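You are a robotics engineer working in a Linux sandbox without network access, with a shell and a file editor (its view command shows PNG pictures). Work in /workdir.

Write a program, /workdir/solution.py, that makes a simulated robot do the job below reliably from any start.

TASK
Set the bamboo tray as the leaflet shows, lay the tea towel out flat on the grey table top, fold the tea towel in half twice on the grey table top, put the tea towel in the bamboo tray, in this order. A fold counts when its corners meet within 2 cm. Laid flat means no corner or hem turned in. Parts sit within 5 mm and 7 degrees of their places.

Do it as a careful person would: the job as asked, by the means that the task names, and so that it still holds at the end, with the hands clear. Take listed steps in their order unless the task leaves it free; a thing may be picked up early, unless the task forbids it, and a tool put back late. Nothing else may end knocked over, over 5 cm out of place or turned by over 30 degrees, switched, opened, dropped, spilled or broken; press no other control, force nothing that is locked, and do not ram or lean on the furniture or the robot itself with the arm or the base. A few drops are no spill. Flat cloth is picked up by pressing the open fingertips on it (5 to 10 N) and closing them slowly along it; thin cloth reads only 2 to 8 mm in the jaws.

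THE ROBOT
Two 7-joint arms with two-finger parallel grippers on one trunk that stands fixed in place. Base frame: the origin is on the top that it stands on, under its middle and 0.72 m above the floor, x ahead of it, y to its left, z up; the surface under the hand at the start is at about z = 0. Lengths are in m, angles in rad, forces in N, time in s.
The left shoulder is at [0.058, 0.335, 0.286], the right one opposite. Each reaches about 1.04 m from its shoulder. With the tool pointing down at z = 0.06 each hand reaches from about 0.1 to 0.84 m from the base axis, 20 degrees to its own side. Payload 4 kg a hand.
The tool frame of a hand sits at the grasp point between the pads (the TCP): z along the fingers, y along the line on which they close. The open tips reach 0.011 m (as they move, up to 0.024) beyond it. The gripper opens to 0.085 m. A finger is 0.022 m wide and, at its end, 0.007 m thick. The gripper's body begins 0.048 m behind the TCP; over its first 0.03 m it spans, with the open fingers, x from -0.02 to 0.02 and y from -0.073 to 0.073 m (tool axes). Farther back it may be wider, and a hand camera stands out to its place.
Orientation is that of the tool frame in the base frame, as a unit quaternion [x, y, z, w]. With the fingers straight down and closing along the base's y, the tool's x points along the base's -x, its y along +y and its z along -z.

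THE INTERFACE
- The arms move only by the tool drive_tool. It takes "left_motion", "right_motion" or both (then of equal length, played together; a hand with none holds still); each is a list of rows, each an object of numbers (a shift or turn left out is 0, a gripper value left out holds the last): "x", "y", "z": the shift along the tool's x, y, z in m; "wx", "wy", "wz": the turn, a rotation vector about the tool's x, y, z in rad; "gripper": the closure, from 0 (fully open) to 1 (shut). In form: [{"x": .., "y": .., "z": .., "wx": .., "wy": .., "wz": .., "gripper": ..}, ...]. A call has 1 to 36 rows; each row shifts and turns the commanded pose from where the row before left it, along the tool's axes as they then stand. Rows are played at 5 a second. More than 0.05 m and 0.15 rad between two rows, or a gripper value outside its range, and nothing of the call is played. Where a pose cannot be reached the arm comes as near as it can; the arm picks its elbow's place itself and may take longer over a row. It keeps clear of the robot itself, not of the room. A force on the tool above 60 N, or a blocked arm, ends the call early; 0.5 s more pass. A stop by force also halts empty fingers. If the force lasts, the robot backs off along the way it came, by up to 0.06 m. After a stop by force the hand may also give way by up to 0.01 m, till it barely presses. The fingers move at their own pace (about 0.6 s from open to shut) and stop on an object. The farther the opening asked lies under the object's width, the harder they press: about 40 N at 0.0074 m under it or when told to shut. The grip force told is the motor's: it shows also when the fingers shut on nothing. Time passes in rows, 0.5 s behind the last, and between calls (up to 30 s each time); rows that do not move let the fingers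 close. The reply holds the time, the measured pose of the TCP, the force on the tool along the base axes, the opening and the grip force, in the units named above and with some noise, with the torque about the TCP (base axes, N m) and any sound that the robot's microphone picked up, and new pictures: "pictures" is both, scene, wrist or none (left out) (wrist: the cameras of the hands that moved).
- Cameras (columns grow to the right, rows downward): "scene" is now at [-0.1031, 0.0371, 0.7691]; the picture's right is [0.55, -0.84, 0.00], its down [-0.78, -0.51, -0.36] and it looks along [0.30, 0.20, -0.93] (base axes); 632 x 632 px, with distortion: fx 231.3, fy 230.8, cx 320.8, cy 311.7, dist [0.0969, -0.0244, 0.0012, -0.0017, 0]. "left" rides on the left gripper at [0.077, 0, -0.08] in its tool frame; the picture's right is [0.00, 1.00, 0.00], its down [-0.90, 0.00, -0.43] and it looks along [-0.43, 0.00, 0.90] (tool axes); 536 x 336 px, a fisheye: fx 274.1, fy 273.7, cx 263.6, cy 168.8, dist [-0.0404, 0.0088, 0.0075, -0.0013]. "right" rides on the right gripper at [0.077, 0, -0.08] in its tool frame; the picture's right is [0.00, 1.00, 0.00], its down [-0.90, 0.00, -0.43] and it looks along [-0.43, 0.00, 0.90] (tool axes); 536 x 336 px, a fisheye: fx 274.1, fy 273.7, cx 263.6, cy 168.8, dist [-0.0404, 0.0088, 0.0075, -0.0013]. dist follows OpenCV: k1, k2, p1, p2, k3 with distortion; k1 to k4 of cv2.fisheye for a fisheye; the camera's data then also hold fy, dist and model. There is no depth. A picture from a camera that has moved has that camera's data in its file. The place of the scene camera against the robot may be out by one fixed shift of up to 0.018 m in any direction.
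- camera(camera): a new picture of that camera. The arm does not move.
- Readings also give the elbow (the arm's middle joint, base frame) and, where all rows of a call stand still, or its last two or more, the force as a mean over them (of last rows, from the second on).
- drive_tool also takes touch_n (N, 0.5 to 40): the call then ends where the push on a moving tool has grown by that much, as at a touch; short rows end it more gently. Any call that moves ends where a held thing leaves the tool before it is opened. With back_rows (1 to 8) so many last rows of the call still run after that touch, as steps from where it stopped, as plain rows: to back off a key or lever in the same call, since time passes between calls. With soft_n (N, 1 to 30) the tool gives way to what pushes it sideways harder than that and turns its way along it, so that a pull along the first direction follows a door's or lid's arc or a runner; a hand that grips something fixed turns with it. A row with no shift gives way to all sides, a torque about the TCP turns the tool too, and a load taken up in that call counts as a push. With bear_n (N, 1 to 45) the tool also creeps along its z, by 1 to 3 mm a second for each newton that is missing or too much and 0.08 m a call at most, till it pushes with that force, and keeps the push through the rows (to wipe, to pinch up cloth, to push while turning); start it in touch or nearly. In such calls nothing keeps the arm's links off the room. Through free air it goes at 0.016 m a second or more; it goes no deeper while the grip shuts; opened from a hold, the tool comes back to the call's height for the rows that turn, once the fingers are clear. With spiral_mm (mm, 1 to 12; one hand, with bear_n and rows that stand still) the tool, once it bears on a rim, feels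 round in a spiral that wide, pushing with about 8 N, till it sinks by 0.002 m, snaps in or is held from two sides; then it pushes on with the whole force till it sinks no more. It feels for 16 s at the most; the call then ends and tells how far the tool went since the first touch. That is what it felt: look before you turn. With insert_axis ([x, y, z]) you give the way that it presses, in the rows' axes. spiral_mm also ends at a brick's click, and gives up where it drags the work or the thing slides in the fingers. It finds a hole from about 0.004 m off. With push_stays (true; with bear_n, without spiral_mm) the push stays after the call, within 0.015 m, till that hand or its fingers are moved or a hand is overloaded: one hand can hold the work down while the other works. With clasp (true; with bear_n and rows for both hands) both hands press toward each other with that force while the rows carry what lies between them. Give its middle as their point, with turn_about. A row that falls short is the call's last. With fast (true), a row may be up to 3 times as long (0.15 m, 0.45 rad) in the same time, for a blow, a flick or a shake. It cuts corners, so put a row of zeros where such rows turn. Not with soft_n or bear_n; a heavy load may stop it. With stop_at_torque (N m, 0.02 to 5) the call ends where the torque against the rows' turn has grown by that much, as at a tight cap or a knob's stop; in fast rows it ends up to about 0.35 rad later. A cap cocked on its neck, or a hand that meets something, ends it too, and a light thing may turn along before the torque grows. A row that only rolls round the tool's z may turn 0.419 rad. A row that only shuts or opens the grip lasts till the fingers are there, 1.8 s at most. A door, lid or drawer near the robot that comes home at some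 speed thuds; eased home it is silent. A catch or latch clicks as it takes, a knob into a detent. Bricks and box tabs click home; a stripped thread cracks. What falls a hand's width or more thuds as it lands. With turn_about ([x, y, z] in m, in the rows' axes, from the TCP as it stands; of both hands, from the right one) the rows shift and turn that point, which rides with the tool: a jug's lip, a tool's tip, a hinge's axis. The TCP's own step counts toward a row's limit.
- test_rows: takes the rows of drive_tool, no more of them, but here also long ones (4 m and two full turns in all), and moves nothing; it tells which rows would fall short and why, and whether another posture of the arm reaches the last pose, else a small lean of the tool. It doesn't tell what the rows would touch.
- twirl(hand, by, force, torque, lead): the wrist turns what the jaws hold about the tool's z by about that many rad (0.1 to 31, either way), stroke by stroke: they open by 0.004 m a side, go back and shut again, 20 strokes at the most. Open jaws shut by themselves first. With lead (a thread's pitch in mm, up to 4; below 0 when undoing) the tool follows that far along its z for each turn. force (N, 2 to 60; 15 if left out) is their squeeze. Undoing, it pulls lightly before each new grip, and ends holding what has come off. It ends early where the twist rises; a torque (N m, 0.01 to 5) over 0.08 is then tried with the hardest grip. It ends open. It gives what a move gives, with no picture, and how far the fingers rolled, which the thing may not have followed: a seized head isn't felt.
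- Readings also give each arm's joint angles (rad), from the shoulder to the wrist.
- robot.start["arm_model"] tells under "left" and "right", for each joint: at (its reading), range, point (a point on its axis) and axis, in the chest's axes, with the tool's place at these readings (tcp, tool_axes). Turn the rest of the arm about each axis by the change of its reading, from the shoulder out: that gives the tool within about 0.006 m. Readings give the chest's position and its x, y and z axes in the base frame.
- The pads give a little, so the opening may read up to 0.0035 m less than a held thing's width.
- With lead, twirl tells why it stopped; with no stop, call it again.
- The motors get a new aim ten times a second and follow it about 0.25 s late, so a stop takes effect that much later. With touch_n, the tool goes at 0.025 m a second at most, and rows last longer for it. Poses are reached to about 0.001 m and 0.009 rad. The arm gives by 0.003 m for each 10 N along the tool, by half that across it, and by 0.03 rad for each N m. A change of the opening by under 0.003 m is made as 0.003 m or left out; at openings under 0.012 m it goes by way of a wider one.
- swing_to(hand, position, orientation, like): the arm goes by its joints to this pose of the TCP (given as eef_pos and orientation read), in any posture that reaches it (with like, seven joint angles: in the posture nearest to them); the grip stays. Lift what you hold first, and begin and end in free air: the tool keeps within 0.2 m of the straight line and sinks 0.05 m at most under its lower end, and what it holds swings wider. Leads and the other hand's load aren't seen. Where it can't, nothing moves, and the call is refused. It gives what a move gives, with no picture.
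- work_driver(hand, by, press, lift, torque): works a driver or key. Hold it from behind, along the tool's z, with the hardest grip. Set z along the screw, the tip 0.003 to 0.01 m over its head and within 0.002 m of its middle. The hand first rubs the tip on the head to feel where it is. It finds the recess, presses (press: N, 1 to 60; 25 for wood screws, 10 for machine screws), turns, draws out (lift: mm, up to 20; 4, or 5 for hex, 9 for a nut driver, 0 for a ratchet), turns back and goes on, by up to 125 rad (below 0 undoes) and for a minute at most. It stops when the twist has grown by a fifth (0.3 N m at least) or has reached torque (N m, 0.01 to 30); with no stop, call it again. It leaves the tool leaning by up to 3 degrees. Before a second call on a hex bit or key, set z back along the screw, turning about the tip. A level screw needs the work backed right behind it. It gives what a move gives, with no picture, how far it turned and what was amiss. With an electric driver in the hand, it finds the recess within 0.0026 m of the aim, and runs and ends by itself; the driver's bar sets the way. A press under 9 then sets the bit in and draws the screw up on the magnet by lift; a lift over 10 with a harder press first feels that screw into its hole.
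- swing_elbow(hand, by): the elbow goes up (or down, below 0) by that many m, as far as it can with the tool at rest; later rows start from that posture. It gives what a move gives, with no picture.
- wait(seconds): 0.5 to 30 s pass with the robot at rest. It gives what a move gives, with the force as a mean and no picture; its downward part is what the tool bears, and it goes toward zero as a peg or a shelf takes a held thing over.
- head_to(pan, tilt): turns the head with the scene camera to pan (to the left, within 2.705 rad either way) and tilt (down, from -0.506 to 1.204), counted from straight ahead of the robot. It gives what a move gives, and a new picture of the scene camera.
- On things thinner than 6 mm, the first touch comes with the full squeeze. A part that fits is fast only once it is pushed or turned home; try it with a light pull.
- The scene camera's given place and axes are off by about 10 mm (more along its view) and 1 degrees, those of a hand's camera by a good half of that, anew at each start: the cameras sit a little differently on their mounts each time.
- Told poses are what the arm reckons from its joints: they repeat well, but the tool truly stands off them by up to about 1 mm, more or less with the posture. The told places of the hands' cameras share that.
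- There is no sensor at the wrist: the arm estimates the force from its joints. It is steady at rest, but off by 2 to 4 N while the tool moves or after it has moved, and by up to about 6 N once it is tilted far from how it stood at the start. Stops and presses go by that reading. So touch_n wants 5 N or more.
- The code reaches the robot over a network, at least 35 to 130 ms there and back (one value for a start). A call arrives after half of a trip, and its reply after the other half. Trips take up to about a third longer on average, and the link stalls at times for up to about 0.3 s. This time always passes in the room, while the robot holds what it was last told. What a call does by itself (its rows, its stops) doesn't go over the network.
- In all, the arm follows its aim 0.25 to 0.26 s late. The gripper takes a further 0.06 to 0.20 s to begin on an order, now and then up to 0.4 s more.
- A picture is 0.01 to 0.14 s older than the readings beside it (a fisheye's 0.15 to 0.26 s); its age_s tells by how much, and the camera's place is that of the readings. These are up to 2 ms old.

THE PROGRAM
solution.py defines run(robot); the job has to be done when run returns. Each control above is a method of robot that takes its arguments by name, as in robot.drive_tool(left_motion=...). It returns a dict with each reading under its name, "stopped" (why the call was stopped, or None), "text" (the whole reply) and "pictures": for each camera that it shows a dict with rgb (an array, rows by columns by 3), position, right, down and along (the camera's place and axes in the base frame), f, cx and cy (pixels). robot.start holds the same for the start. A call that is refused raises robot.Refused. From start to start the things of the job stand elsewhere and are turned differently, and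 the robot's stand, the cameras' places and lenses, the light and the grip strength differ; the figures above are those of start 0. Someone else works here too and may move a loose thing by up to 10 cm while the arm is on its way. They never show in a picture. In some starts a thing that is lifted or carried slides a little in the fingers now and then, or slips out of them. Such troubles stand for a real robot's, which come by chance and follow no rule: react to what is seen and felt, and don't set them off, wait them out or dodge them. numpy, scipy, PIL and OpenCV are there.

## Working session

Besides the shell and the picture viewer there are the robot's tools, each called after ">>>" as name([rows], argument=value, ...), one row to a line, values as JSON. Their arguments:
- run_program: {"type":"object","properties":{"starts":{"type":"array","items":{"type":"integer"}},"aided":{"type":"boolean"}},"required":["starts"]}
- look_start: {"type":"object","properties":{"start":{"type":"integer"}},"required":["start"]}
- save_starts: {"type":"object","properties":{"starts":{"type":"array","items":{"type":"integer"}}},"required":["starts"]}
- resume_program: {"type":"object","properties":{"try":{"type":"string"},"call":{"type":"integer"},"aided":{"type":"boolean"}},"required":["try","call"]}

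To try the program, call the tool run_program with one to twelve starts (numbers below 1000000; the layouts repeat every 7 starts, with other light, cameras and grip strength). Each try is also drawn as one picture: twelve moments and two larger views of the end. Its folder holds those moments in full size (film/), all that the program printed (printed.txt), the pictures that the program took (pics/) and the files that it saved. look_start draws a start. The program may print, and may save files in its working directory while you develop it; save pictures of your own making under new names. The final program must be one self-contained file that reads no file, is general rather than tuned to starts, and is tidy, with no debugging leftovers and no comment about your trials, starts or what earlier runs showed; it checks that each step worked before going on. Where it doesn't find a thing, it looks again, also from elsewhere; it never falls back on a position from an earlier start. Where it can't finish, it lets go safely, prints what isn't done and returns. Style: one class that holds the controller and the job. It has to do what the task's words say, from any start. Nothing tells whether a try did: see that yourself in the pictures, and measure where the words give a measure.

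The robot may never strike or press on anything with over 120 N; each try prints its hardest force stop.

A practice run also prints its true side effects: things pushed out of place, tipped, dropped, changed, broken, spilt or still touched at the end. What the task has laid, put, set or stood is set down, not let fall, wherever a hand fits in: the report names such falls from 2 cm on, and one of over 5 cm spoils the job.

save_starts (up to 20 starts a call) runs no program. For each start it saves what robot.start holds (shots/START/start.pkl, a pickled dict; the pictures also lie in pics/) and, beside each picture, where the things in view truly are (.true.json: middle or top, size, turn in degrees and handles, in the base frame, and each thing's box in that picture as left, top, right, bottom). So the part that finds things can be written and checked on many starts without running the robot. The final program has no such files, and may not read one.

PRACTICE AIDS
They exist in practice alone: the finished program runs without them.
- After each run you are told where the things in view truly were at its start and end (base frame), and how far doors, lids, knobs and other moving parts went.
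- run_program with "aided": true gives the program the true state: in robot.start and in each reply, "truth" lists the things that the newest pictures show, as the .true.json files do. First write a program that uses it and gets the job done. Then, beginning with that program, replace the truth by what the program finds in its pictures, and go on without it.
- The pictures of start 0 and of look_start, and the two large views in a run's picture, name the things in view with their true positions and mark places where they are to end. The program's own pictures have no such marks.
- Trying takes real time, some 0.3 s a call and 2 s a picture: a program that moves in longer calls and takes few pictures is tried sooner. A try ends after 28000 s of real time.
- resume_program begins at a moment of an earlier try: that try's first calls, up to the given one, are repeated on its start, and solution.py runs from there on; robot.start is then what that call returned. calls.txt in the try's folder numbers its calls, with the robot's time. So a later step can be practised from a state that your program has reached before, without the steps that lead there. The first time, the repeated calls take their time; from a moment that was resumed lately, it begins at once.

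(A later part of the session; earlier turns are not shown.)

View /workdir/v/a.png

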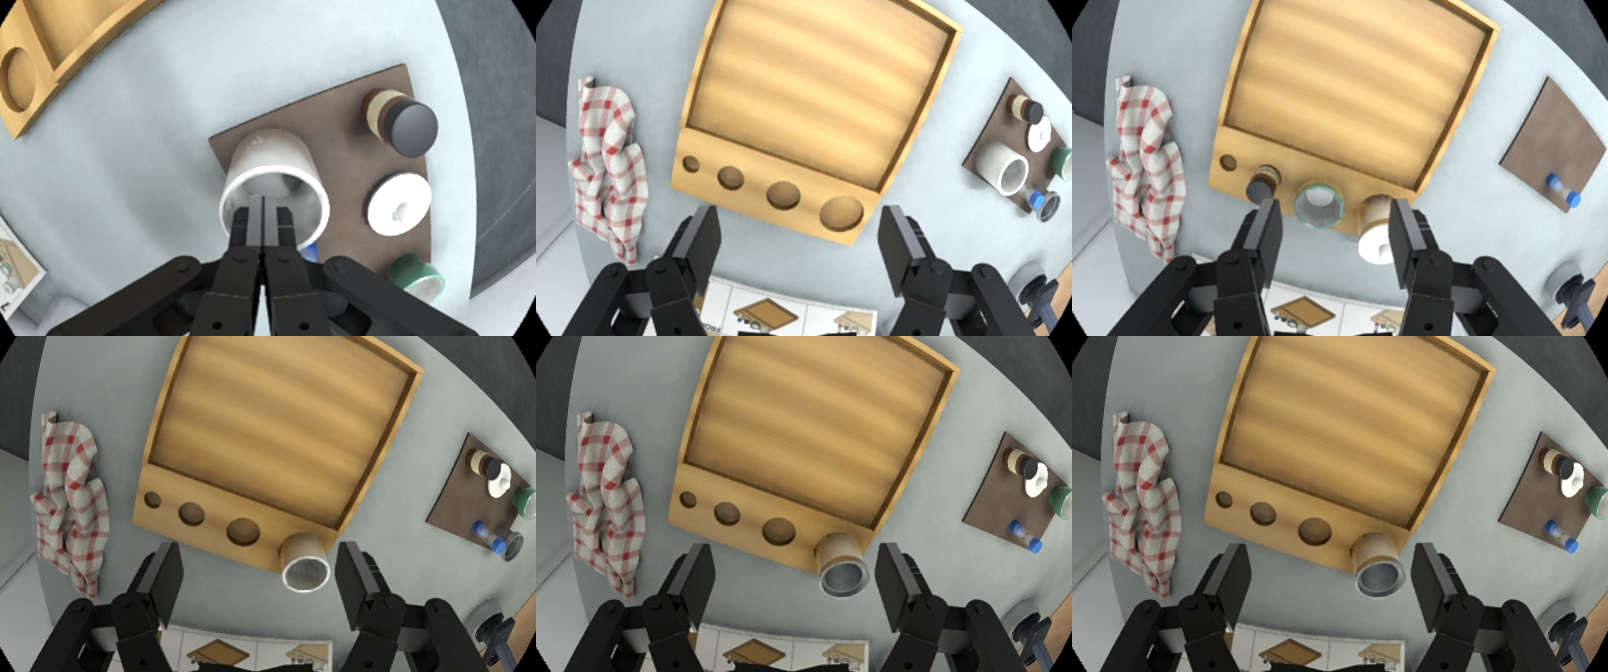

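```bash
cd /workdir && ls && ls src dev && wc -l src/*.py && cat mk.sh && cat src/00_head.py src/05_init.py src/10_motion.py
```

```text
__pycache__
dev
mk.sh
pics
runs
shots
solution.py
src
start0
v
dev:
base.py
cal0.py
crop.py
e1.py
e10.py
e11.py
e12.py
e13.py
e14.py
e15.py
e16.py
e17.py
e18.py
e19.py
e2.py
e20.py
e21.py
e22.py
e3.py
e4.py
e5.py
e6.py
e7.py
e8.py
e9.py
geo.py
harness.py
job.py
lay.py
mont.py
notes.sh
off.py
show.sh
t1.py
t2.py
t3.py
t4.py
t5.py
t6.py
t7.py

src:
00_head.py
05_init.py
10_motion.py
20_camera.py
25_table.py
30_tray.py
35_rings.py
40_board.py
80_job.py
   16 src/00_head.py
   35 src/05_init.py
  174 src/10_motion.py
  114 src/20_camera.py
   51 src/25_table.py
   90 src/30_tray.py
  229 src/35_rings.py
   35 src/40_board.py
   31 src/80_job.py
  775 total
#!/bin/bash
# mk.sh [experiment.py]: builds solution.py from src (with the dev harness if an experiment is given)
cd /workdir
cat src/[0-8]*.py > dev/job.py
if [ -n "$1" ]; then cat dev/job.py dev/harness.py "$1" > solution.py; else cat dev/job.py src/9*.py > solution.py; fi
python3 -m py_compile solution.py && date
"""Sets a tea tasting tray as its leaflet shows, then spreads, folds and stows the tea towel.

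A pose is [x, y, z, yaw, lean_x, lean_y] in the base frame: the fingers point down, the hand's
camera stands out toward yaw, and the fingertips are tipped along the lean vector (rad).
"""
import cv2
import numpy as np
from scipy import ndimage
from scipy.optimize import least_squares
from scipy.spatial.transform import Rotation

UP = np.array([0.0, 0.0, 1.0])
HANDS = ("left", "right")


class TeaTrayJob:
    WRIST = 0.31

    # The tray in its own axes: half sides, heights, and the wells from the largest to the smallest.
    TRAY = np.array([0.13, 0.16])
    RIM, BLOCK, FLOOR = 0.024, 0.018, 0.006
    WELLS = np.array([[-0.0931, 0.1155], [-0.0143, 0.1155], [0.0534, 0.1155], [0.1063, 0.1155]])
    WELL_RADII = (0.0288, 0.0208, 0.0167, 0.0116)
    RECESS = np.array([0.0, -0.041])
    BOARD = np.array([0.115, 0.075])

    # The parts in the leaflet's order. A part is known by the circles (rings) that it shows at the
    # height rim; it is gripped with the fingertips depth below its top, and ends with its foot at seat.
    PARTS = {
        "cup": dict(height=0.062, rim=0.062, rings=(0.0283, 0.024), grip=0.055, depth=0.03, well=0, seat=0.006),
        "infuser": dict(height=0.052, rim=0.052, rings=(0.029, 0.0272), grip=0.058, depth=0.013, well=0, seat=0.026,
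                        into="cup"),
        "lid": dict(height=0.029, rim=0.011, rings=(0.0293,), grip=0.0156, depth=0.014, well=0, seat=0.071,
                    into="infuser"),
        "bowl": dict(height=0.042, rim=0.042, rings=(0.029, 0.026), grip=0.0565, depth=0.018, well=1, seat=0.006,
                     tint=(-1.0, 2.0, -1.0)),
        "jar": dict(height=0.052, rim=0.051, rings=(0.015,), grip=0.031, depth=0.026, well=2, seat=0.006),
        "timer": dict(height=0.072, rim=0.072, rings=(0.0108,), grip=0.022, depth=0.028, well=3, seat=0.006,
                      tint=(-0.5, 0.0, 0.5)),
    }

    def __init__(self, robot):
        self.robot = robot
        self.state = robot.start
        self.arms = robot.start["arm_model"]
        self.mounts = {camera: np.zeros(6) for camera in HANDS + ("scene",)}
        self.edge = None
        self.tray = None
        self.loose = {}
        self.placed = []

    # ------------------------------------------------------------------ geometry

    @staticmethod
    def wrap(angle):
        return (angle + np.pi) % (2 * np.pi) - np.pi

    @staticmethod
    def heading(angle):
        return np.stack([np.cos(angle), np.sin(angle)], -1)

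    @staticmethod
    def bearing(vector):
        return np.arctan2(vector[..., 1], vector[..., 0])

    @staticmethod
    def turned(points, angle):
        c, s = np.cos(angle), np.sin(angle)
        return np.asarray(points, float) @ np.array([[c, s], [-s, c]])

    @staticmethod
    def lifted(points, z):
        points = np.asarray(points, float)
        return np.concatenate([points, np.broadcast_to(z, points.shape[:-1])[..., None]], -1)

    @staticmethod
    def pose(xy, z, yaw, lean=(0.0, 0.0)):
        return np.array([xy[0], xy[1], z, yaw, lean[0], lean[1]], float)

    @staticmethod
    def raised(pose, by):
        return pose + [0, 0, by, 0, 0, 0]

    @staticmethod
    def tool_axes(pose):
        c, s = np.cos(pose[3]), np.sin(pose[3])
        upright = np.array([[c, s, 0], [s, -c, 0], [0, 0, -1]])
        return Rotation.from_rotvec([pose[5], -pose[4], 0]).as_matrix() @ upright

    @staticmethod
    def tip_reach(width):
        """How far the fingertips stand out beyond the TCP at this opening."""
        return 0.024 - 0.013 * (width / 0.085) ** 2.6

    # ------------------------------------------------------------------ arms

    def here(self, hand):
        axes = Rotation.from_quat(self.state[hand + "_orientation"]).as_matrix()
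        lean = axes[:2, 2] / np.sinc(np.arccos(np.clip(-axes[2, 2], -1, 1)) / np.pi)
        upright = Rotation.from_rotvec([-lean[1], lean[0], 0]).as_matrix() @ axes
        return np.r_[self.state[hand + "_eef_pos"], self.bearing(upright[:, 0]), lean]

    def width(self, hand):
        return self.state[hand + "_width"]

    def foot(self, hand):
        """Where the arm stands on the table."""
        return np.add(self.arms[hand]["point"][0], self.state["chest position"])[:2]

    def outward(self, hand, pose):
        """The bearing of the wrist from the arm's foot."""
        return self.bearing(pose[:2] - self.WRIST * self.tool_axes(pose)[:2, 2] - self.foot(hand))

    def forward_kinematics(self, hand, joints):
        arm = self.arms[hand]
        turn, shift = np.eye(3), np.array(self.state["chest position"], float)
        points, axes = [], []
        for point, axis, rest, angle in zip(arm["point"], arm["axis"], arm["at"], joints):
            points.append(turn @ point + shift)
            axes.append(turn @ axis)
            turn = turn @ cv2.Rodrigues(np.multiply(axis, angle - rest))[0]
            shift = points[-1] - turn @ point
        return turn @ arm["tcp"] + shift, turn @ np.transpose(arm["tool_axes"]), np.array(points), np.array(axes)

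    def posture(self, hand, pose):
        """Joint angles that reach the pose with the elbow up, or None."""
        sense, out = self.arms[hand]["axis"][0][2], self.outward(hand, pose)
        joints = np.array([sense * out, 0.6, 0, 1.5, 0, 1.0, sense * self.wrap(pose[3] - out)])
        low, high = np.transpose(self.arms[hand]["range"])
        wanted = self.tool_axes(pose)
        for _ in range(30):
            tcp, tool, points, axes = self.forward_kinematics(hand, joints)
            error = np.r_[pose[:3] - tcp, 0.3 * Rotation.from_matrix(wanted @ tool.T).as_rotvec()]
            if np.linalg.norm(error) < 1e-3:
                return joints
            jacobian = np.vstack([np.cross(axes, tcp - points).T, 0.3 * axes.T])
            jacobian[:, 2] = 0
            joints += jacobian.T @ np.linalg.solve(jacobian @ jacobian.T + 1e-3 * np.eye(6), error)
            joints = np.clip(joints, low + 0.06, high - 0.06)
        return None

    def reachable(self, hand, pose):
        """The pose, leaned as little as the arm needs to reach it."""
        away = self.heading(self.bearing(pose[:2] - self.foot(hand)))
        if np.linalg.norm(pose[:2] - self.foot(hand)) < 0.35:
            away = -away
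        for lean in np.arange(0, 0.8, 0.06):
            leaned = pose + np.r_[0, 0, 0, 0, lean * away]
            if self.posture(hand, leaned) is not None:
                return leaned
        return pose

    def unwound(self, hand, poses):
        """The present pose and the given ones, with yaws that keep the last joint off its stops."""
        path = [self.here(hand)]
        out = self.outward(hand, path[0])
        joint = self.arms[hand]["axis"][0][2] * self.state[hand + "_joint angles"][6]
        twist = joint + self.wrap(path[0][3] - out - joint)
        for pose in poses:
            new_out = self.outward(hand, pose)
            new_twist = self.wrap(pose[3] - new_out)
            path.append(np.r_[pose[:3], path[-1][3] + new_twist - twist + self.wrap(new_out - out), pose[4:]])
            out, twist = new_out, new_twist

    def drive(self, rows, **options):
        """Plays rows for one hand or both; False if the robot stopped early."""
        for first in range(0, len(next(iter(rows.values()))), 36):
            motion = {hand + "_motion": part[first:first + 36] for hand, part in rows.items()}
            self.state = self.robot.drive_tool(**motion, **options)
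            if self.state["stopped"]:
                return False
        return True

    def follow(self, ways, step=0.04, opening=None, **options):
        """Takes each hand in ways through its poses, in step with the other, by at most step a row."""
        paths = {hand: self.unwound(hand, poses) for hand, poses in ways.items()}
        legs = np.diff(list(paths.values()), axis=1)
        needed = np.maximum(np.linalg.norm(legs[..., :3], axis=-1) / step,
                            np.linalg.norm(legs[..., 3:], axis=-1) / min(0.13, 4 * step))
        counts = np.maximum(1, np.ceil(needed.max(0))).astype(int)
        rows = {}
        for hand, path in paths.items():
            poses = [path[0]]
            for start, end, count in zip(path, path[1:], counts):
                poses.extend(np.linspace(start, end, count + 1)[1:])
            rows[hand] = []
            for start, end in zip(poses, poses[1:]):
                axes = self.tool_axes(start)
                turn = Rotation.from_matrix(axes.T @ self.tool_axes(end)).as_rotvec()
                values = np.r_[axes.T @ (end - start)[:3], turn].tolist()
                rows[hand].append(dict(zip(("x", "y", "z", "wx", "wy", "wz"), values)))
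            if opening is not None:
                rows[hand][0]["gripper"] = self.closure(opening)
        return self.drive(rows, **options)

    def move(self, hand, *poses, **options):
        return self.follow({hand: poses}, **options)

    def miss(self, hand, pose):
        return np.linalg.norm(self.here(hand)[:3] - pose[:3])

    def swing(self, hand, pose):
        """Goes to a pose in free air by the joints, which also brings the elbow up."""
        joints = self.posture(hand, pose)
        if joints is None:
            return False
        try:
            self.state = self.robot.swing_to(
                hand=hand, position=pose[:3].tolist(), like=joints.tolist(),
                orientation=Rotation.from_matrix(self.tool_axes(pose)).as_quat().tolist())
        except self.robot.Refused:
            return False
        return self.miss(hand, pose) < 0.01

    @staticmethod
    def closure(opening):
        return float(np.clip(1 - opening / 0.085, 0, 1))

    def set_opening(self, hands, opening, rows=1):
        """Opens or shuts the fingers, the more slowly the more rows it is spread over."""
        motion = {hand: [{"gripper": self.closure(width)}
                         for width in np.linspace(self.width(hand), opening, rows + 1)[1:]] for hand in hands}
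        self.drive(motion)
```

```bash
cd /workdir && cat src/20_camera.py src/25_table.py src/30_tray.py
```

```text
    # ------------------------------------------------------------------ cameras

    def look(self, camera):
        """A picture taken once the arms have settled."""
        self.state = self.robot.wait(seconds=0.5)
        view = dict(self.robot.camera(camera=camera)["pictures"][camera], camera=camera)
        if camera in HANDS:
            view.update(pose=self.here(camera), width=self.width(camera))
        return view

    def viewpoint(self, hand, target, distance, yaw):
        """A pose within reach from which the hand's camera has the target in the middle of its free view."""
        away = self.heading(self.bearing(target[:2] - self.foot(hand)))
        if np.linalg.norm(target[:2] - self.foot(hand)) < 0.35:
            away = -away
        for tip in np.arange(0, 1.1, 0.06):
            pose = self.pose(target, 0, yaw, tip * away)
            pose[:3] = target - self.tool_axes(pose) @ [0.05 - 0.25 * distance, 0, distance]
            if self.posture(hand, pose) is not None:
                break
        return pose

    def look_at(self, hand, target, distance, yaw):
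        self.move(hand, self.viewpoint(hand, target, distance, yaw))
        return self.look(hand)

    def camera_frame(self, view, mount=None):
        mount = self.mounts[view["camera"]] if mount is None else mount
        axes = np.column_stack([view["right"], view["down"], view["along"]])
        return view["position"] + axes @ mount[:3], axes @ cv2.Rodrigues(mount[3:])[0]

    def project(self, view, points):
        position, axes = self.camera_frame(view)
        x, y, z = np.moveaxis((points - position) @ axes, -1, 0)
        k = view["dist"]
        if view["model"] == "fisheye":
            radius = np.hypot(x, y) + 1e-9
            angle = np.arctan2(radius, z)
            scale = angle * np.polyval([k[3], k[2], k[1], k[0], 1], angle ** 2) / radius
            a, b, outside = x * scale, y * scale, angle > 1.08
        else:
            x, y = x / np.maximum(z, 0.01), y / np.maximum(z, 0.01)
            square = x * x + y * y
            scale = np.polyval([k[4], k[1], k[0], 1], square)
            a = x * scale + 2 * k[2] * x * y + k[3] * (square + 2 * x * x)
            b = y * scale + 2 * k[3] * x * y + k[2] * (square + 2 * y * y)
            outside = square > 3.5
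        pixels = np.stack([view["f"] * a + view["cx"], view["fy"] * b + view["cy"]], -1)
        return np.where(outside[..., None], -99.0, pixels)

    def unhidden(self, view):
        """The picture as floats, blank (NaN) where the camera's own fingers stand in it."""
        picture = view["rgb"].astype(np.float32)
        if view["camera"] in HANDS:
            gap, tip = view["width"] / 2, self.tip_reach(view["width"])
            links = [(0.0125, gap - 0.001, gap + 0.009, tip + 0.001), (0.0125, gap - 0.001, gap + 0.016, tip - 0.038),
                     (0.021, 0.7 * gap - 0.008, 0.6 * gap + 0.042, -0.042), (0.021, 0, 0.07, -0.056)]
            hidden = np.zeros(picture.shape[:2], np.uint8)
            for side in (-1, 1):
                for pair in zip(links, links[1:]):
                    box = np.array([[x, side * y, z] for half, *ys, z in pair for x in (-half, half) for y in ys])
                    pixels = self.project(view, view["pose"][:3] + box @ self.tool_axes(view["pose"]).T)
                    cv2.fillConvexPoly(hidden, cv2.convexHull(pixels[pixels[:, 0] > -99].astype(np.int32)), 1)
            picture[hidden > 0] = np.nan
        return picture

    def sample(self, view, points):
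        """The colours that the picture shows at a two-dimensional array of points; NaN where it shows none."""
        pixels = self.project(view, points).astype(np.float32)
        return cv2.remap(self.unhidden(view), pixels, None, cv2.INTER_LINEAR, borderValue=(np.nan,) * 3)

    @staticmethod
    def grid(centre, half, pitch):
        """Points round the centre, with x growing along the columns and y along the rows."""
        steps = np.arange(-round(half / pitch), round(half / pitch) + 1) * pitch
        return np.stack(np.meshgrid(steps, steps), -1) + centre[:2]

    @staticmethod
    def brightness(colours):
        return colours.mean(-1) / (np.nansum(colours) / (np.isfinite(colours).sum() + 1) + 1)

    @staticmethod
    def warmth(colours):
        return (colours[..., 0] - colours[..., 2]) / (colours.sum(-1) + 20)

    def edge_points(self, view, shade, points, normals, reach):
        """Where the shade rises most steeply along each normal, and whether that is a clear edge."""
        steps = np.linspace(-reach, reach, 41)
        normals = self.lifted(normals, 0)
        profiles = shade(self.sample(view, points[:, None] + steps[:, None] * normals[:, None]))
        slopes = ndimage.gaussian_filter1d(profiles, max(1, 0.016 / reach), axis=1, order=1, mode="nearest")
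        seen = np.isfinite(slopes).all(1)
        slopes = np.nan_to_num(slopes)
        best = slopes[:, 1:-1].argmax(1) + 1
        before, peak, after = (slopes[np.arange(len(points)), best + k] for k in (-1, 0, 1))
        shifts = steps[best] + np.clip((before - after) / (2 * (before - 2 * peak + after) - 1e-9), -1, 1) * reach / 20
        return points + shifts[:, None] * normals, seen & (peak > 0.001) & (peak > before) & (peak > after)

    @staticmethod
    def outlines(mask):
        return cv2.findContours(mask.astype(np.uint8), cv2.RETR_EXTERNAL, cv2.CHAIN_APPROX_NONE)[0]

    def best_rectangle(self, mask, points, size):
        """Middle and turn (x, y, yaw) of the patch in the mask that is a rectangle of these half sides, or None."""
        best, least = None, 0.022
        for outline in self.outlines(ndimage.binary_opening(mask, iterations=2)):
            corners = points[outline[:, 0, 1], outline[:, 0, 0]].astype(np.float32)
            middle, sides, turn = cv2.minAreaRect(corners)
            for halves, quarter in ((sides, 0), (sides[::-1], 90)):
                error = np.abs(np.divide(halves, 2) - size).max()
                if error < least and cv2.contourArea(corners) > 0.55 * sides[0] * sides[1]:
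                    best, least = np.r_[middle, np.radians(turn + quarter)], error
        return best

    # ------------------------------------------------------------------ the table

    def spot(self, along, inward):
        """The point so far along the table's free edge, counted from the robot, and so far in from that edge."""
        return self.turned(np.stack([along, np.add(inward, self.edge[1])], -1), self.edge[0])

    def on_table(self, points):
        """The inverse of spot."""
        return self.turned(np.asarray(points)[..., :2], -self.edge[0]) - [0, self.edge[1]]

    def over(self, along, inward, z, yaw=0.0, lean=0.0, toward=0.0):
        """A pose given on the table, with its angles in degrees from the free edge's direction."""
        yaw, toward = self.edge[0] + np.radians([yaw, toward])
        return self.pose(self.spot(along, inward), z, yaw, np.radians(lean) * self.heading(toward))

    def spot_edge(self, view):
        """Finds the table's free edge roughly: the longest straight step to the dark floor, on the robot's right."""
        points = self.grid(np.array([0.45, 0.0]), 0.6, 0.005)
        shade = self.brightness(self.sample(view, self.lifted(points, 0)))
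        slopes = np.nan_to_num(np.stack([ndimage.gaussian_filter(shade, 1, order=o) for o in ((0, 1), (1, 0))], -1))
        lines = []
        for angle in np.radians(np.arange(0, 90, 0.5)):
            inward = self.heading(angle + np.pi / 2)
            votes, bounds = np.histogram(points @ inward, 50, (-0.7, -0.2), weights=np.tanh(10 * slopes @ inward))
            lines.append((votes.max(), angle, bounds[votes.argmax()] + 0.005))
        self.edge = np.array(max(lines)[1:])
        return max(lines)[0] > 100

    def fit_edge(self, views):
        """Measures the free edge closely; False if it doesn't show as a straight line."""
        along = np.arange(0.1, 0.7, 0.01)
        normals = np.tile(self.heading(self.edge[0] + np.pi / 2), (len(along), 1))
        for reach in (0.06, 0.008):
            points = self.lifted(self.spot(along, 0 * along), 0)
            edges = [self.edge_points(view, self.brightness, points, normals, reach) for view in views]
            found = np.vstack([places[clear, :2] for places, clear in edges])
            if len(found) < 20:
                return False
            fit = least_squares(lambda edge: found @ self.heading(edge[0] + np.pi / 2) - edge[1], self.edge,
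                                loss="cauchy", f_scale=reach / 8)
            self.edge = fit.x
        return np.median(np.abs(fit.fun)) < 0.002

    def table_colour(self, view):
        """The colour that the grey table top has in this picture."""
        along, inward = np.meshgrid(np.arange(-0.1, 0.95, 0.01), np.arange(0.01, 0.46, 0.01))
        colours = self.sample(view, self.lifted(self.spot(along, inward), 0)).reshape(-1, 3)
        colours = colours[np.isfinite(colours).all(1)]
        warmth = self.warmth(colours)
        return np.median(colours[warmth <= np.percentile(warmth, 25) + 0.01], axis=0)

    # ------------------------------------------------------------------ the tray

    def on_tray(self, points, tray=None):
        tray = self.tray if tray is None else tray
        return tray[:2] + self.turned(points, tray[2])

    def spot_tray(self, view):
        """Finds the tray roughly by its colour, and its end with the wells by their shade."""
        points = self.grid(np.array([0.45, 0.2]), 0.65, 0.003)
        warmth = self.warmth(self.sample(view, self.lifted(points, 0.012)))
        tray = self.best_rectangle(warmth - np.nanpercentile(warmth, 30) > 0.15, points, self.TRAY)
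        if tray is None:
            return False

        def likeness(candidate):
            if self.tray is not None:
                return np.cos(candidate[2] - self.tray[2])
            return sum(self.ring_scores([view], self.on_tray(well, candidate), 0.012, self.BLOCK, [radius])[1].max()
                       for well, radius in zip(self.WELLS, self.WELL_RADII))

        self.tray = max((tray, tray + [0, 0, np.pi]), key=likeness)
        return True

    def tray_edges(self, view, reach, wells):
        """Edges of the tray's outline and of the given wells: tray points, normals, camera rays and weights."""
        position, axes = self.camera_frame(view)
        eye = self.turned(position[:2] - self.tray[:2], -self.tray[2])
        features = []
        for normal in self.heading(np.arange(4) * np.pi / 2):
            side = normal * self.TRAY + np.outer(np.linspace(-0.9, 0.9, 25), self.turned(normal, np.pi / 2) * self.TRAY)
            top = np.where(side[:, 1] > 0.07, self.BLOCK, self.RIM) * ((eye - side) @ normal < 0)
            features.append((side, top, np.tile(normal, (25, 1)), lambda colours: -self.warmth(colours), 0.15))
        circle = self.heading(np.arange(40) * np.pi / 20)
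        for well in wells:
            features.append((self.WELLS[well] + self.WELL_RADII[well] * circle, self.BLOCK, circle, self.brightness, 1))
        edges = []
        for points, z, normals, shade, weight in features:
            found, clear = self.edge_points(view, shade, self.lifted(self.on_tray(points), z),
                                            self.turned(normals, self.tray[2]), reach)
            weights = weight / np.linalg.norm(found - position, axis=1)
            edges.append(np.column_stack([self.lifted(points, z), normals, (found - position) @ axes, weights])[clear])
        return np.split(np.vstack(edges), [3, 5, 8], axis=1)

    def fit_tray(self, views, wells, calibrate=False):
        """Fits the tray's place, and if asked the camera's mount, to its edges; False if they don't agree."""
        camera = views[0]["camera"]

        def misses(values, edges):
            parts = []
            for view, (points, normals, rays, weights) in zip(views, edges):
                position, axes = self.camera_frame(view, values[3:] if calibrate else None)
                rays = rays @ axes.T
                found = position[:2] + rays[:, :2] * (points[:, 2:] - position[2]) / rays[:, 2:]
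                offsets = self.turned(found - values[:2], -values[2]) - points[:, :2]
                parts.append((offsets * normals).sum(1) * weights[:, 0])
            return np.concatenate(parts + [0.05 * values[3:]])

        for reach in (0.025, 0.012, 0.006, 0.004, 0.003):
            edges = [self.tray_edges(view, reach, wells if reach < 0.01 else ()) for view in views]
            if sum(len(points) for points, *_ in edges) < 25 * len(views):
                return False
            fit = least_squares(misses, np.r_[self.tray, self.mounts[camera] if calibrate else []], args=(edges,),
                                loss="soft_l1", f_scale=reach / 5)
            self.tray = fit.x[:3]
            if calibrate:
                self.mounts[camera] = fit.x[3:]
        self.fun=fit.fun
        return np.median(np.abs(fit.fun)) < 0.003

    def calibrate(self, hand, sights):
        """Finds how the hand's camera sits on its mount, from views of the empty wells."""
        for _ in range(3):
            self.swing(hand, self.viewpoint(hand, self.lifted(self.tray[:2], 0), 0.28, self.tray[2] - 0.3))
            if self.spot_tray(self.look(hand)):
                views = [self.look_at(hand, self.lifted(self.on_tray(target), self.BLOCK), distance, self.tray[2] + yaw)
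                         for *target, distance, yaw in sights]
                if self.fit_tray(views, range(4), calibrate=True):
                    return
            self.mounts[hand] = np.zeros(6)
            self.spot_tray(self.look("scene"))
        raise RuntimeError("the tray's wells could not be measured")

    def find_tray(self, wells=()):
        """Finds the tray anew from above, and gives the views that show it."""
        for distance, turn in ((0.22, -1.2), (0.32, -0.3), (0.32, 1.0), (0.32, -2.0)):
            view = self.look_at("left", self.lifted(self.on_tray([0, 0.02]), 0), distance, self.edge[0] + turn)
            if self.spot_tray(view) and self.fit_tray([view], wells):
                return [view]
        raise RuntimeError("the tray was not found")
```

```bash
cd /workdir && cat src/35_rings.py src/40_board.py src/80_job.py
```

```text
    # ------------------------------------------------------------------ round parts

    def ring_scores(self, views, centre, reach, z, radii, tint=None):
        """Points round the centre, and for each how well circles about it at height z follow edges in all views."""
        pitch = 0.001
        margin = round(max(radii) / pitch) + 4
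        points = self.grid(centre, reach + margin * pitch, pitch)
        offsets = self.grid(np.zeros(2), margin * pitch, pitch)
        ring = sum(np.exp(-0.5 * ((np.linalg.norm(offsets, axis=-1) - radius) / (0.8 * pitch)) ** 2) for radius in radii)
        ring = (ring / ring.sum()).astype(np.float32)
        kernels = np.moveaxis(self.heading(2 * self.bearing(offsets)), -1, 0).astype(np.float32) * ring
        total, seen = 0, 0
        for view in views:
            colours = np.log(self.sample(view, self.lifted(points, z)) + 15)
            if tint is not None:
                colours = (colours @ np.float32(tint))[..., None]
            gx, gy = (ndimage.gaussian_filter(colours, (0.8, 0.8, 0), order=order) for order in ((0, 1, 0), (1, 0, 0)))
            energy = (gx * gx + gy * gy).sum(-1)
            strongest = ndimage.maximum_filter(np.nan_to_num(energy), 5)
            weight = 1 / (strongest + 0.03 * np.sqrt(strongest) + 1e-6)
            for part, kernel in zip((gx * gx - gy * gy, 2 * gx * gy), kernels):
                total = total + cv2.filter2D(np.nan_to_num(part.sum(-1) * weight), -1, kernel)
            seen = seen + cv2.filter2D(np.isfinite(energy).astype(np.float32), -1, ring)
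        inner = np.s_[margin:-margin, margin:-margin]
        return points[inner], (total / np.maximum(seen, 0.6 * len(views)))[inner]

    @staticmethod
    def peak(points, scores):
        """The place and the height of the highest score."""
        top = points.reshape(-1, 2)[scores.argmax()]
        weights = np.maximum(scores - 0.8 * scores.max(), 0) * (np.linalg.norm(points - top, axis=-1) < 0.003) + 1e-12
        return np.average(points, (0, 1), np.dstack([weights] * 2)), scores.max()

    def part_scores(self, views, name, foot, reach):
        part = self.PARTS[name]
        return self.ring_scores(views, foot, reach, foot[2] + part["rim"], part["rings"], part.get("tint"))

    def part_near(self, views, name, foot, reach=0.008):
        """Where the part's foot stands if that is close to the given place, else None."""
        place, score = self.peak(*self.part_scores(views, name, foot, reach))
        self.note('near',name,place-foot[:2],score)
        return np.r_[place, foot[2]] if score > 0.22 and np.abs(place - foot[:2]).max() < reach - 0.002 else None

    def seat_of(self, name):
        part = self.PARTS[name]
        return np.r_[self.on_tray(self.WELLS[part["well"]]), part["seat"]]

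    def free_wells(self):
        return [well for well in range(4) if all(self.PARTS[name]["well"] != well for name in self.placed)]

    def standing(self):
        """The foot of each part that is known to stand somewhere."""
        return {**self.loose, **{name: self.seat_of(name) for name in self.placed}}

    def find_parts(self, target, wanted):
        """Looks round the target from three sides for the parts that are not yet placed, the plainest first."""
        yaw = self.bearing(target - self.foot("left"))
        views = [self.look_at("left", self.lifted(target, 0.03), 0.24, yaw + turn) for turn in (1.4, 0, -1.4)]
        self.loose = {}
        for name in ("lid", "timer", "cup", "bowl", "jar", "infuser"):
            if name in self.placed:
                continue
            finds = []
            for z in (0.0, self.FLOOR):
                points, scores = self.part_scores(views, name, self.lifted(target, z), 0.2)
                for other, foot in self.standing().items():
                    apart = self.PARTS[name]["rings"][0] + self.PARTS[other]["rings"][0] - 0.012
                    scores[np.linalg.norm(points - foot[:2], axis=-1) < apart] = 0
                place, score = self.peak(points, scores)
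                finds.append((score, *place, z))
            self.note('find',name,*max(finds))
            if max(finds)[0] > 0.25:
                self.loose[name] = np.array(max(finds)[1:])
        return wanted in self.loose

    def search_parts(self, wanted, last_seen):
        """Finds the part: near where it was last seen, else anywhere on the free table."""
        others = [self.spot(along, inward) for along, inward in ((0.3, 0.14), (0.55, 0.2), (0.2, 0.3), (0.45, 0.3))]
        if not any(self.find_parts(target[:2], wanted) for target in [last_seen] + others):
            raise RuntimeError(f"the {wanted} was not found standing on the table")

    def hand_points(self, pose, width):
        """Points on the fingers, the gripper's body and its camera."""
        gap, tip = width / 2, self.tip_reach(width)
        slices = [(0.011, gap, tip), (0.011, gap + 0.007, tip), (0.011, gap + 0.016, tip - 0.038),
                  (0.02, 0.6 * gap + 0.042, -0.042), (0.02, 0.073, -0.05), (0.035, 0.035, -0.05), (0.035, 0, -0.05)]
        points = [[x, y, z] for half, out, z in slices for x in (-half, 0, half) for y in (-out, out)]
        points += [[x, y, -0.065] for x in (0.055, 0.08, 0.1) for y in (-0.022, 0, 0.022)]
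        return pose[:3] + np.array(points) @ self.tool_axes(pose).T

    def clearance(self, points, but=()):
        """The least gap between the points and the tray's rim or a standing part."""
        inside = np.abs(self.turned(points[:, :2] - self.tray[:2], -self.tray[2])) - self.TRAY
        gaps = [np.maximum(np.abs(inside.max(1) + 0.005) - 0.005, points[:, 2] - self.RIM)]
        for name, foot in self.standing().items():
            if name not in but:
                part = self.PARTS[name]
                gaps.append(np.maximum(np.linalg.norm(points[:, :2] - foot[:2], axis=1) - part["rings"][0],
                                       points[:, 2] - foot[2] - part["height"]))
        return np.min(gaps)

    def roomy_yaw(self, tcp, width, liked, but=()):
        """The yaw near the liked one that leaves the left hand the most room at this place."""
        def merit(turn):
            pose = self.pose(tcp, tcp[2], liked + turn)
            twist = abs(self.wrap(pose[3] - self.outward("left", pose)))
            return min(self.clearance(self.hand_points(pose, width), but), 0.012) - 0.002 * abs(turn) - (twist > 2.7)

        return liked + max(np.radians(np.arange(-180, 180, 10)), key=merit)

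    def carrying_height(self, start, end):
        """How high a carried part's foot has to be to pass from start to end."""
        way = np.linspace(start[:2], end[:2], 40)
        tops = [foot[2] + self.PARTS[other]["height"] for other, foot in self.standing().items()
                if np.linalg.norm(way - foot[:2], axis=1).min() < self.PARTS[other]["rings"][0] + 0.05]
        return max(tops + [self.RIM]) + 0.02

    def rise(self, hand, z):
        pose = self.here(hand)
        self.move(hand, self.reachable(hand, self.pose(pose, max(z, pose[2]), pose[3], pose[4:])), step=0.03)

    def pick_part(self, name):
        """Grips the part where it stands; gives its foot's place in the tool's axes, or None if it isn't held."""
        part, foot = self.PARTS[name], self.loose.pop(name)
        opening = min(0.085, part["grip"] + 0.024)
        above = part["height"] - part["depth"] + self.tip_reach(part["grip"])
        yaw = self.roomy_yaw(foot + above * UP, opening, self.tray[2] - 0.5)
        hover = self.pose(foot[:2] - 0.012 * self.heading(yaw), max(0.11, foot[2] + part["height"] + 0.055), yaw)
        self.rise("left", 0.15)
        self.move("left", self.pose(hover, 0.15, yaw), hover, opening=opening)
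        foot = self.part_near([self.look("left")], name, foot)
        if foot is None:
            return None
        self.move("left", self.pose(foot, hover[2] - 0.012, yaw))
        if not self.move("left", self.pose(foot, foot[2] + above, yaw), step=0.005, touch_n=7):
            return None
        self.set_opening(["left"], 0, rows=4)
        if not self.holds(name):
            self.set_opening(["left"], opening, rows=2)
            return None
        pose = self.here("left")
        return (foot - pose[:3]) @ self.tool_axes(pose) * [1, 0, 1]

    def holds(self, name):
        return abs(self.width("left") - self.PARTS[name]["grip"]) < 0.004

    def carry(self, held, yaw, *feet, **options):
        """Takes the foot of the held part through these places."""
        axes = self.tool_axes(self.pose((0, 0), 0, yaw))
        return self.move("left", *(np.r_[foot - axes @ held, yaw, 0, 0] for foot in feet), **options)

    def lower(self, held, yaw, foot):
        """Lowers the held part toward this place till it touches; gives how far above the place that was."""
        self.carry(held, yaw, foot - 0.006 * UP, step=0.002, touch_n=5)
        return self.here("left")[2] - held[2] - foot[2]

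    def mouth_for(self, view, name):
        """The middle of the well or vessel that takes the part, if it shows where it is expected."""
        part, seat = self.PARTS[name], self.seat_of(name)
        if "into" in part:
            foot = self.part_near([view], part["into"], self.seat_of(part["into"]))
            return None if foot is None else foot + self.PARTS[part["into"]]["height"] * UP
        place, score = self.peak(*self.ring_scores([view], seat, 0.008, self.BLOCK, [self.WELL_RADII[part["well"]]]))
        self.note('well',name,place-seat[:2],score)
        return np.r_[place, self.BLOCK] if score > 0.3 and np.abs(place - seat[:2]).max() < 0.006 else None

    def place_part(self, name, held):
        """Carries the held part to its seat and lets it go there; failing that, sets it down in the tray."""
        part = self.PARTS[name]
        below = [other for other in self.placed if self.PARTS[other]["well"] == part["well"]]
        top = max([self.RIM] + [self.PARTS[other]["seat"] + self.PARTS[other]["height"] for other in below])
        for _ in range(3):
            seat = self.seat_of(name)
            yaw = self.roomy_yaw(seat + held[2] * UP, part["grip"] + 0.02, self.tray[2], below)
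            beside = self.on_tray(self.WELLS[part["well"]] - [0.01, 0.085])
            high = max(self.carrying_height(self.here("left"), beside), top + 0.02)
            self.rise("left", high + held[2])
            self.carry(held, yaw, self.lifted(beside, high), self.lifted(beside, top + 0.02), step=0.03)
            mouth = self.mouth_for(self.look("left"), name)
            if mouth is not None or not self.holds(name):
                break
            self.find_tray()
        if mouth is not None and self.holds(name):
            self.carry(held, yaw, self.lifted(mouth[:2], top + 0.02), mouth + 0.014 * UP, step=0.02)
            allowed = min(0.55 * (mouth[2] - seat[2]), 0.008)
            short = self.lower(held, yaw, self.lifted(mouth[:2], seat[2]))
            self.note('short',name,short)
            if allowed < short < mouth[2] - seat[2] + 0.006 and self.holds(name):
                self.drive({"left": [{}, {}]}, bear_n=8, spiral_mm=3)
                short = self.here("left")[2] - held[2] - seat[2]
                self.note('short',name,short,self.state['stopped'])
            if not -0.004 < short < allowed and self.holds(name):
                self.set_aside(held, yaw, top)
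        self.set_opening(["left"], part["grip"] + 0.02, rows=3)

    def set_aside(self, held, yaw, top):
        """Sets the held part down in the tray's recess, from where it can be gripped anew."""
        self.rise("left", top + 0.03 + held[2])
        self.find_tray()
        spot = self.lifted(self.on_tray(self.RECESS), self.FLOOR)
        self.carry(held, yaw, spot + 0.12 * UP, spot + 0.03 * UP)
        self.lower(held, yaw, spot)

    def is_seated(self, name):
        self.rise("left", self.PARTS[name]["seat"] + self.PARTS[name]["height"] + 0.06)
        views = self.find_tray([well for well in self.free_wells() if well != self.PARTS[name]["well"]])
        self.note('tray',self.tray)
        foot = self.part_near(views, name, self.seat_of(name))
        return foot is not None and np.linalg.norm(foot - self.seat_of(name)) < 0.004

    def set_part(self, name):
        last_seen = self.spot(0.3, 0.14)
        for _ in range(6):
            if name not in self.loose:
                self.rise("left", 0.18)
                self.search_parts(name, last_seen)
            last_seen = self.loose[name]
            held = self.pick_part(name)
            if held is not None:
                self.place_part(name, held)
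                last_seen = self.here("left")
                if self.is_seated(name):
                    self.placed.append(name)
                    return
        raise RuntimeError(f"the {name} could not be set in its place")

    def note(self, *a):
        log('NOTE', *[x if isinstance(x, str) else r3(x, 4) for x in a])

    # ------------------------------------------------------------------ the parts board

    def slide(self, start, way, force):
        """Sets the right hand's open fingertips on something flat and takes it along through the way's poses."""
        self.move("right", self.raised(start, 0.1), self.raised(start, 0.04), opening=0.085)
        self.move("right", start, step=0.004, touch_n=5)
        self.drive({"right": [{}, {}]}, bear_n=force)
        z = self.here("right")[2]
        self.move("right", *(self.pose(pose, z, pose[3]) for pose in way), step=0.02, bear_n=force)
        self.rise("right", 0.07)

    def find_board(self, expected):
        """The middle and turn of the empty board, which is darker and browner than the table."""
        for distance, turn in ((0.25, -1.4), (0.33, -0.6), (0.33, 0.6)):
            target = self.spot(max(self.on_table(expected)[0], 0.12), 0.14)
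            view = self.look_at("right", self.lifted(target, 0), distance, self.edge[0] + turn)
            points = self.grid(target, 0.36, 0.002)
            colours = self.sample(view, self.lifted(points, self.FLOOR))
            warmth = self.warmth(colours) - self.warmth(self.table_colour(view))
            board = self.best_rectangle((warmth > 0.045) & (warmth < 0.16), points, self.BOARD)
            if board is not None:
                return np.r_[board[:2], self.edge[0] + self.wrap(2 * (board[2] - self.edge[0])) / 2]
        raise RuntimeError("the parts board was not found")

    def move_board(self, board, goal):
        """Slides the board to the goal (x, y, yaw), by its end that is farther from the robot."""
        for _ in range(3):
            start, end = (self.pose(place[:2] + 0.07 * self.heading(place[2]), 0, place[2]) for place in (board, goal))
            self.slide(start, [end], 12)
            board = self.find_board(goal)
            self.note('board',board,goal)
            if np.linalg.norm(board[:2] - goal[:2]) < 0.02 and abs(board[2] - goal[2]) < 0.2:
                return
        raise RuntimeError("the parts board could not be slid")

    # ------------------------------------------------------------------ the job

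    def survey(self):
        """Finds the table's edge and the tray, and calibrates both hand cameras on the tray."""
        view = self.look("scene")
        if not (self.spot_tray(view) and self.spot_edge(view)):
            raise RuntimeError("the tray or the table's edge was not found")
        self.move("left", self.raised(self.here("left"), 0.05), self.reachable("left", self.over(0.82, 0.36, 0.34)))
        self.calibrate("right", [(-0.1, 0.02, 0.18, -1.6), (0.04, 0.12, 0.13, -0.8), (-0.09, 0.12, 0.13, 0),
                                 (0.02, 0.1, 0.13, 0.9), (-0.14, 0.18, 0.2, 1.7)])
        self.move("right", self.over(0.02, -0.08, 0.3, -45))
        self.calibrate("left", [(0.0, 0.0, 0.18, 1.7), (0.08, 0.11, 0.11, 1.0), (-0.02, 0.11, 0.11, 0),
                                (0.12, 0.04, 0.16, -1.2), (-0.06, 0.11, 0.11, -2.2), (-0.14, 0.08, 0.18, -3.0)])
        self.note('CAL',self.tray,self.mounts['left'],self.mounts['right'])

    def set_tray(self):
        self.search_parts("cup", self.spot(0.3, 0.14))
        for name in self.PARTS:
            self.set_part(name)

    def clear_table(self):
        """Measures the table's edge and slides the empty board out of the way; gives where it lay."""
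        self.move("left", self.raised(self.here("left"), 0.05), self.reachable("left", self.over(0.75, 0.33, 0.3)))
        views = [self.look_at("right", self.lifted(self.spot(along, 0.08), 0), 0.22, self.edge[0] + 1.5) for along in (0.2, 0.4)]
        if not self.fit_edge(views):
            raise RuntimeError("the table's edge could not be measured")
        board = self.find_board(self.spot(0.28, 0.14))
        self.note('edge',self.edge,board)
        self.move_board(board, np.r_[self.spot(-0.01, 0.125), self.edge[0]])
        return board
```

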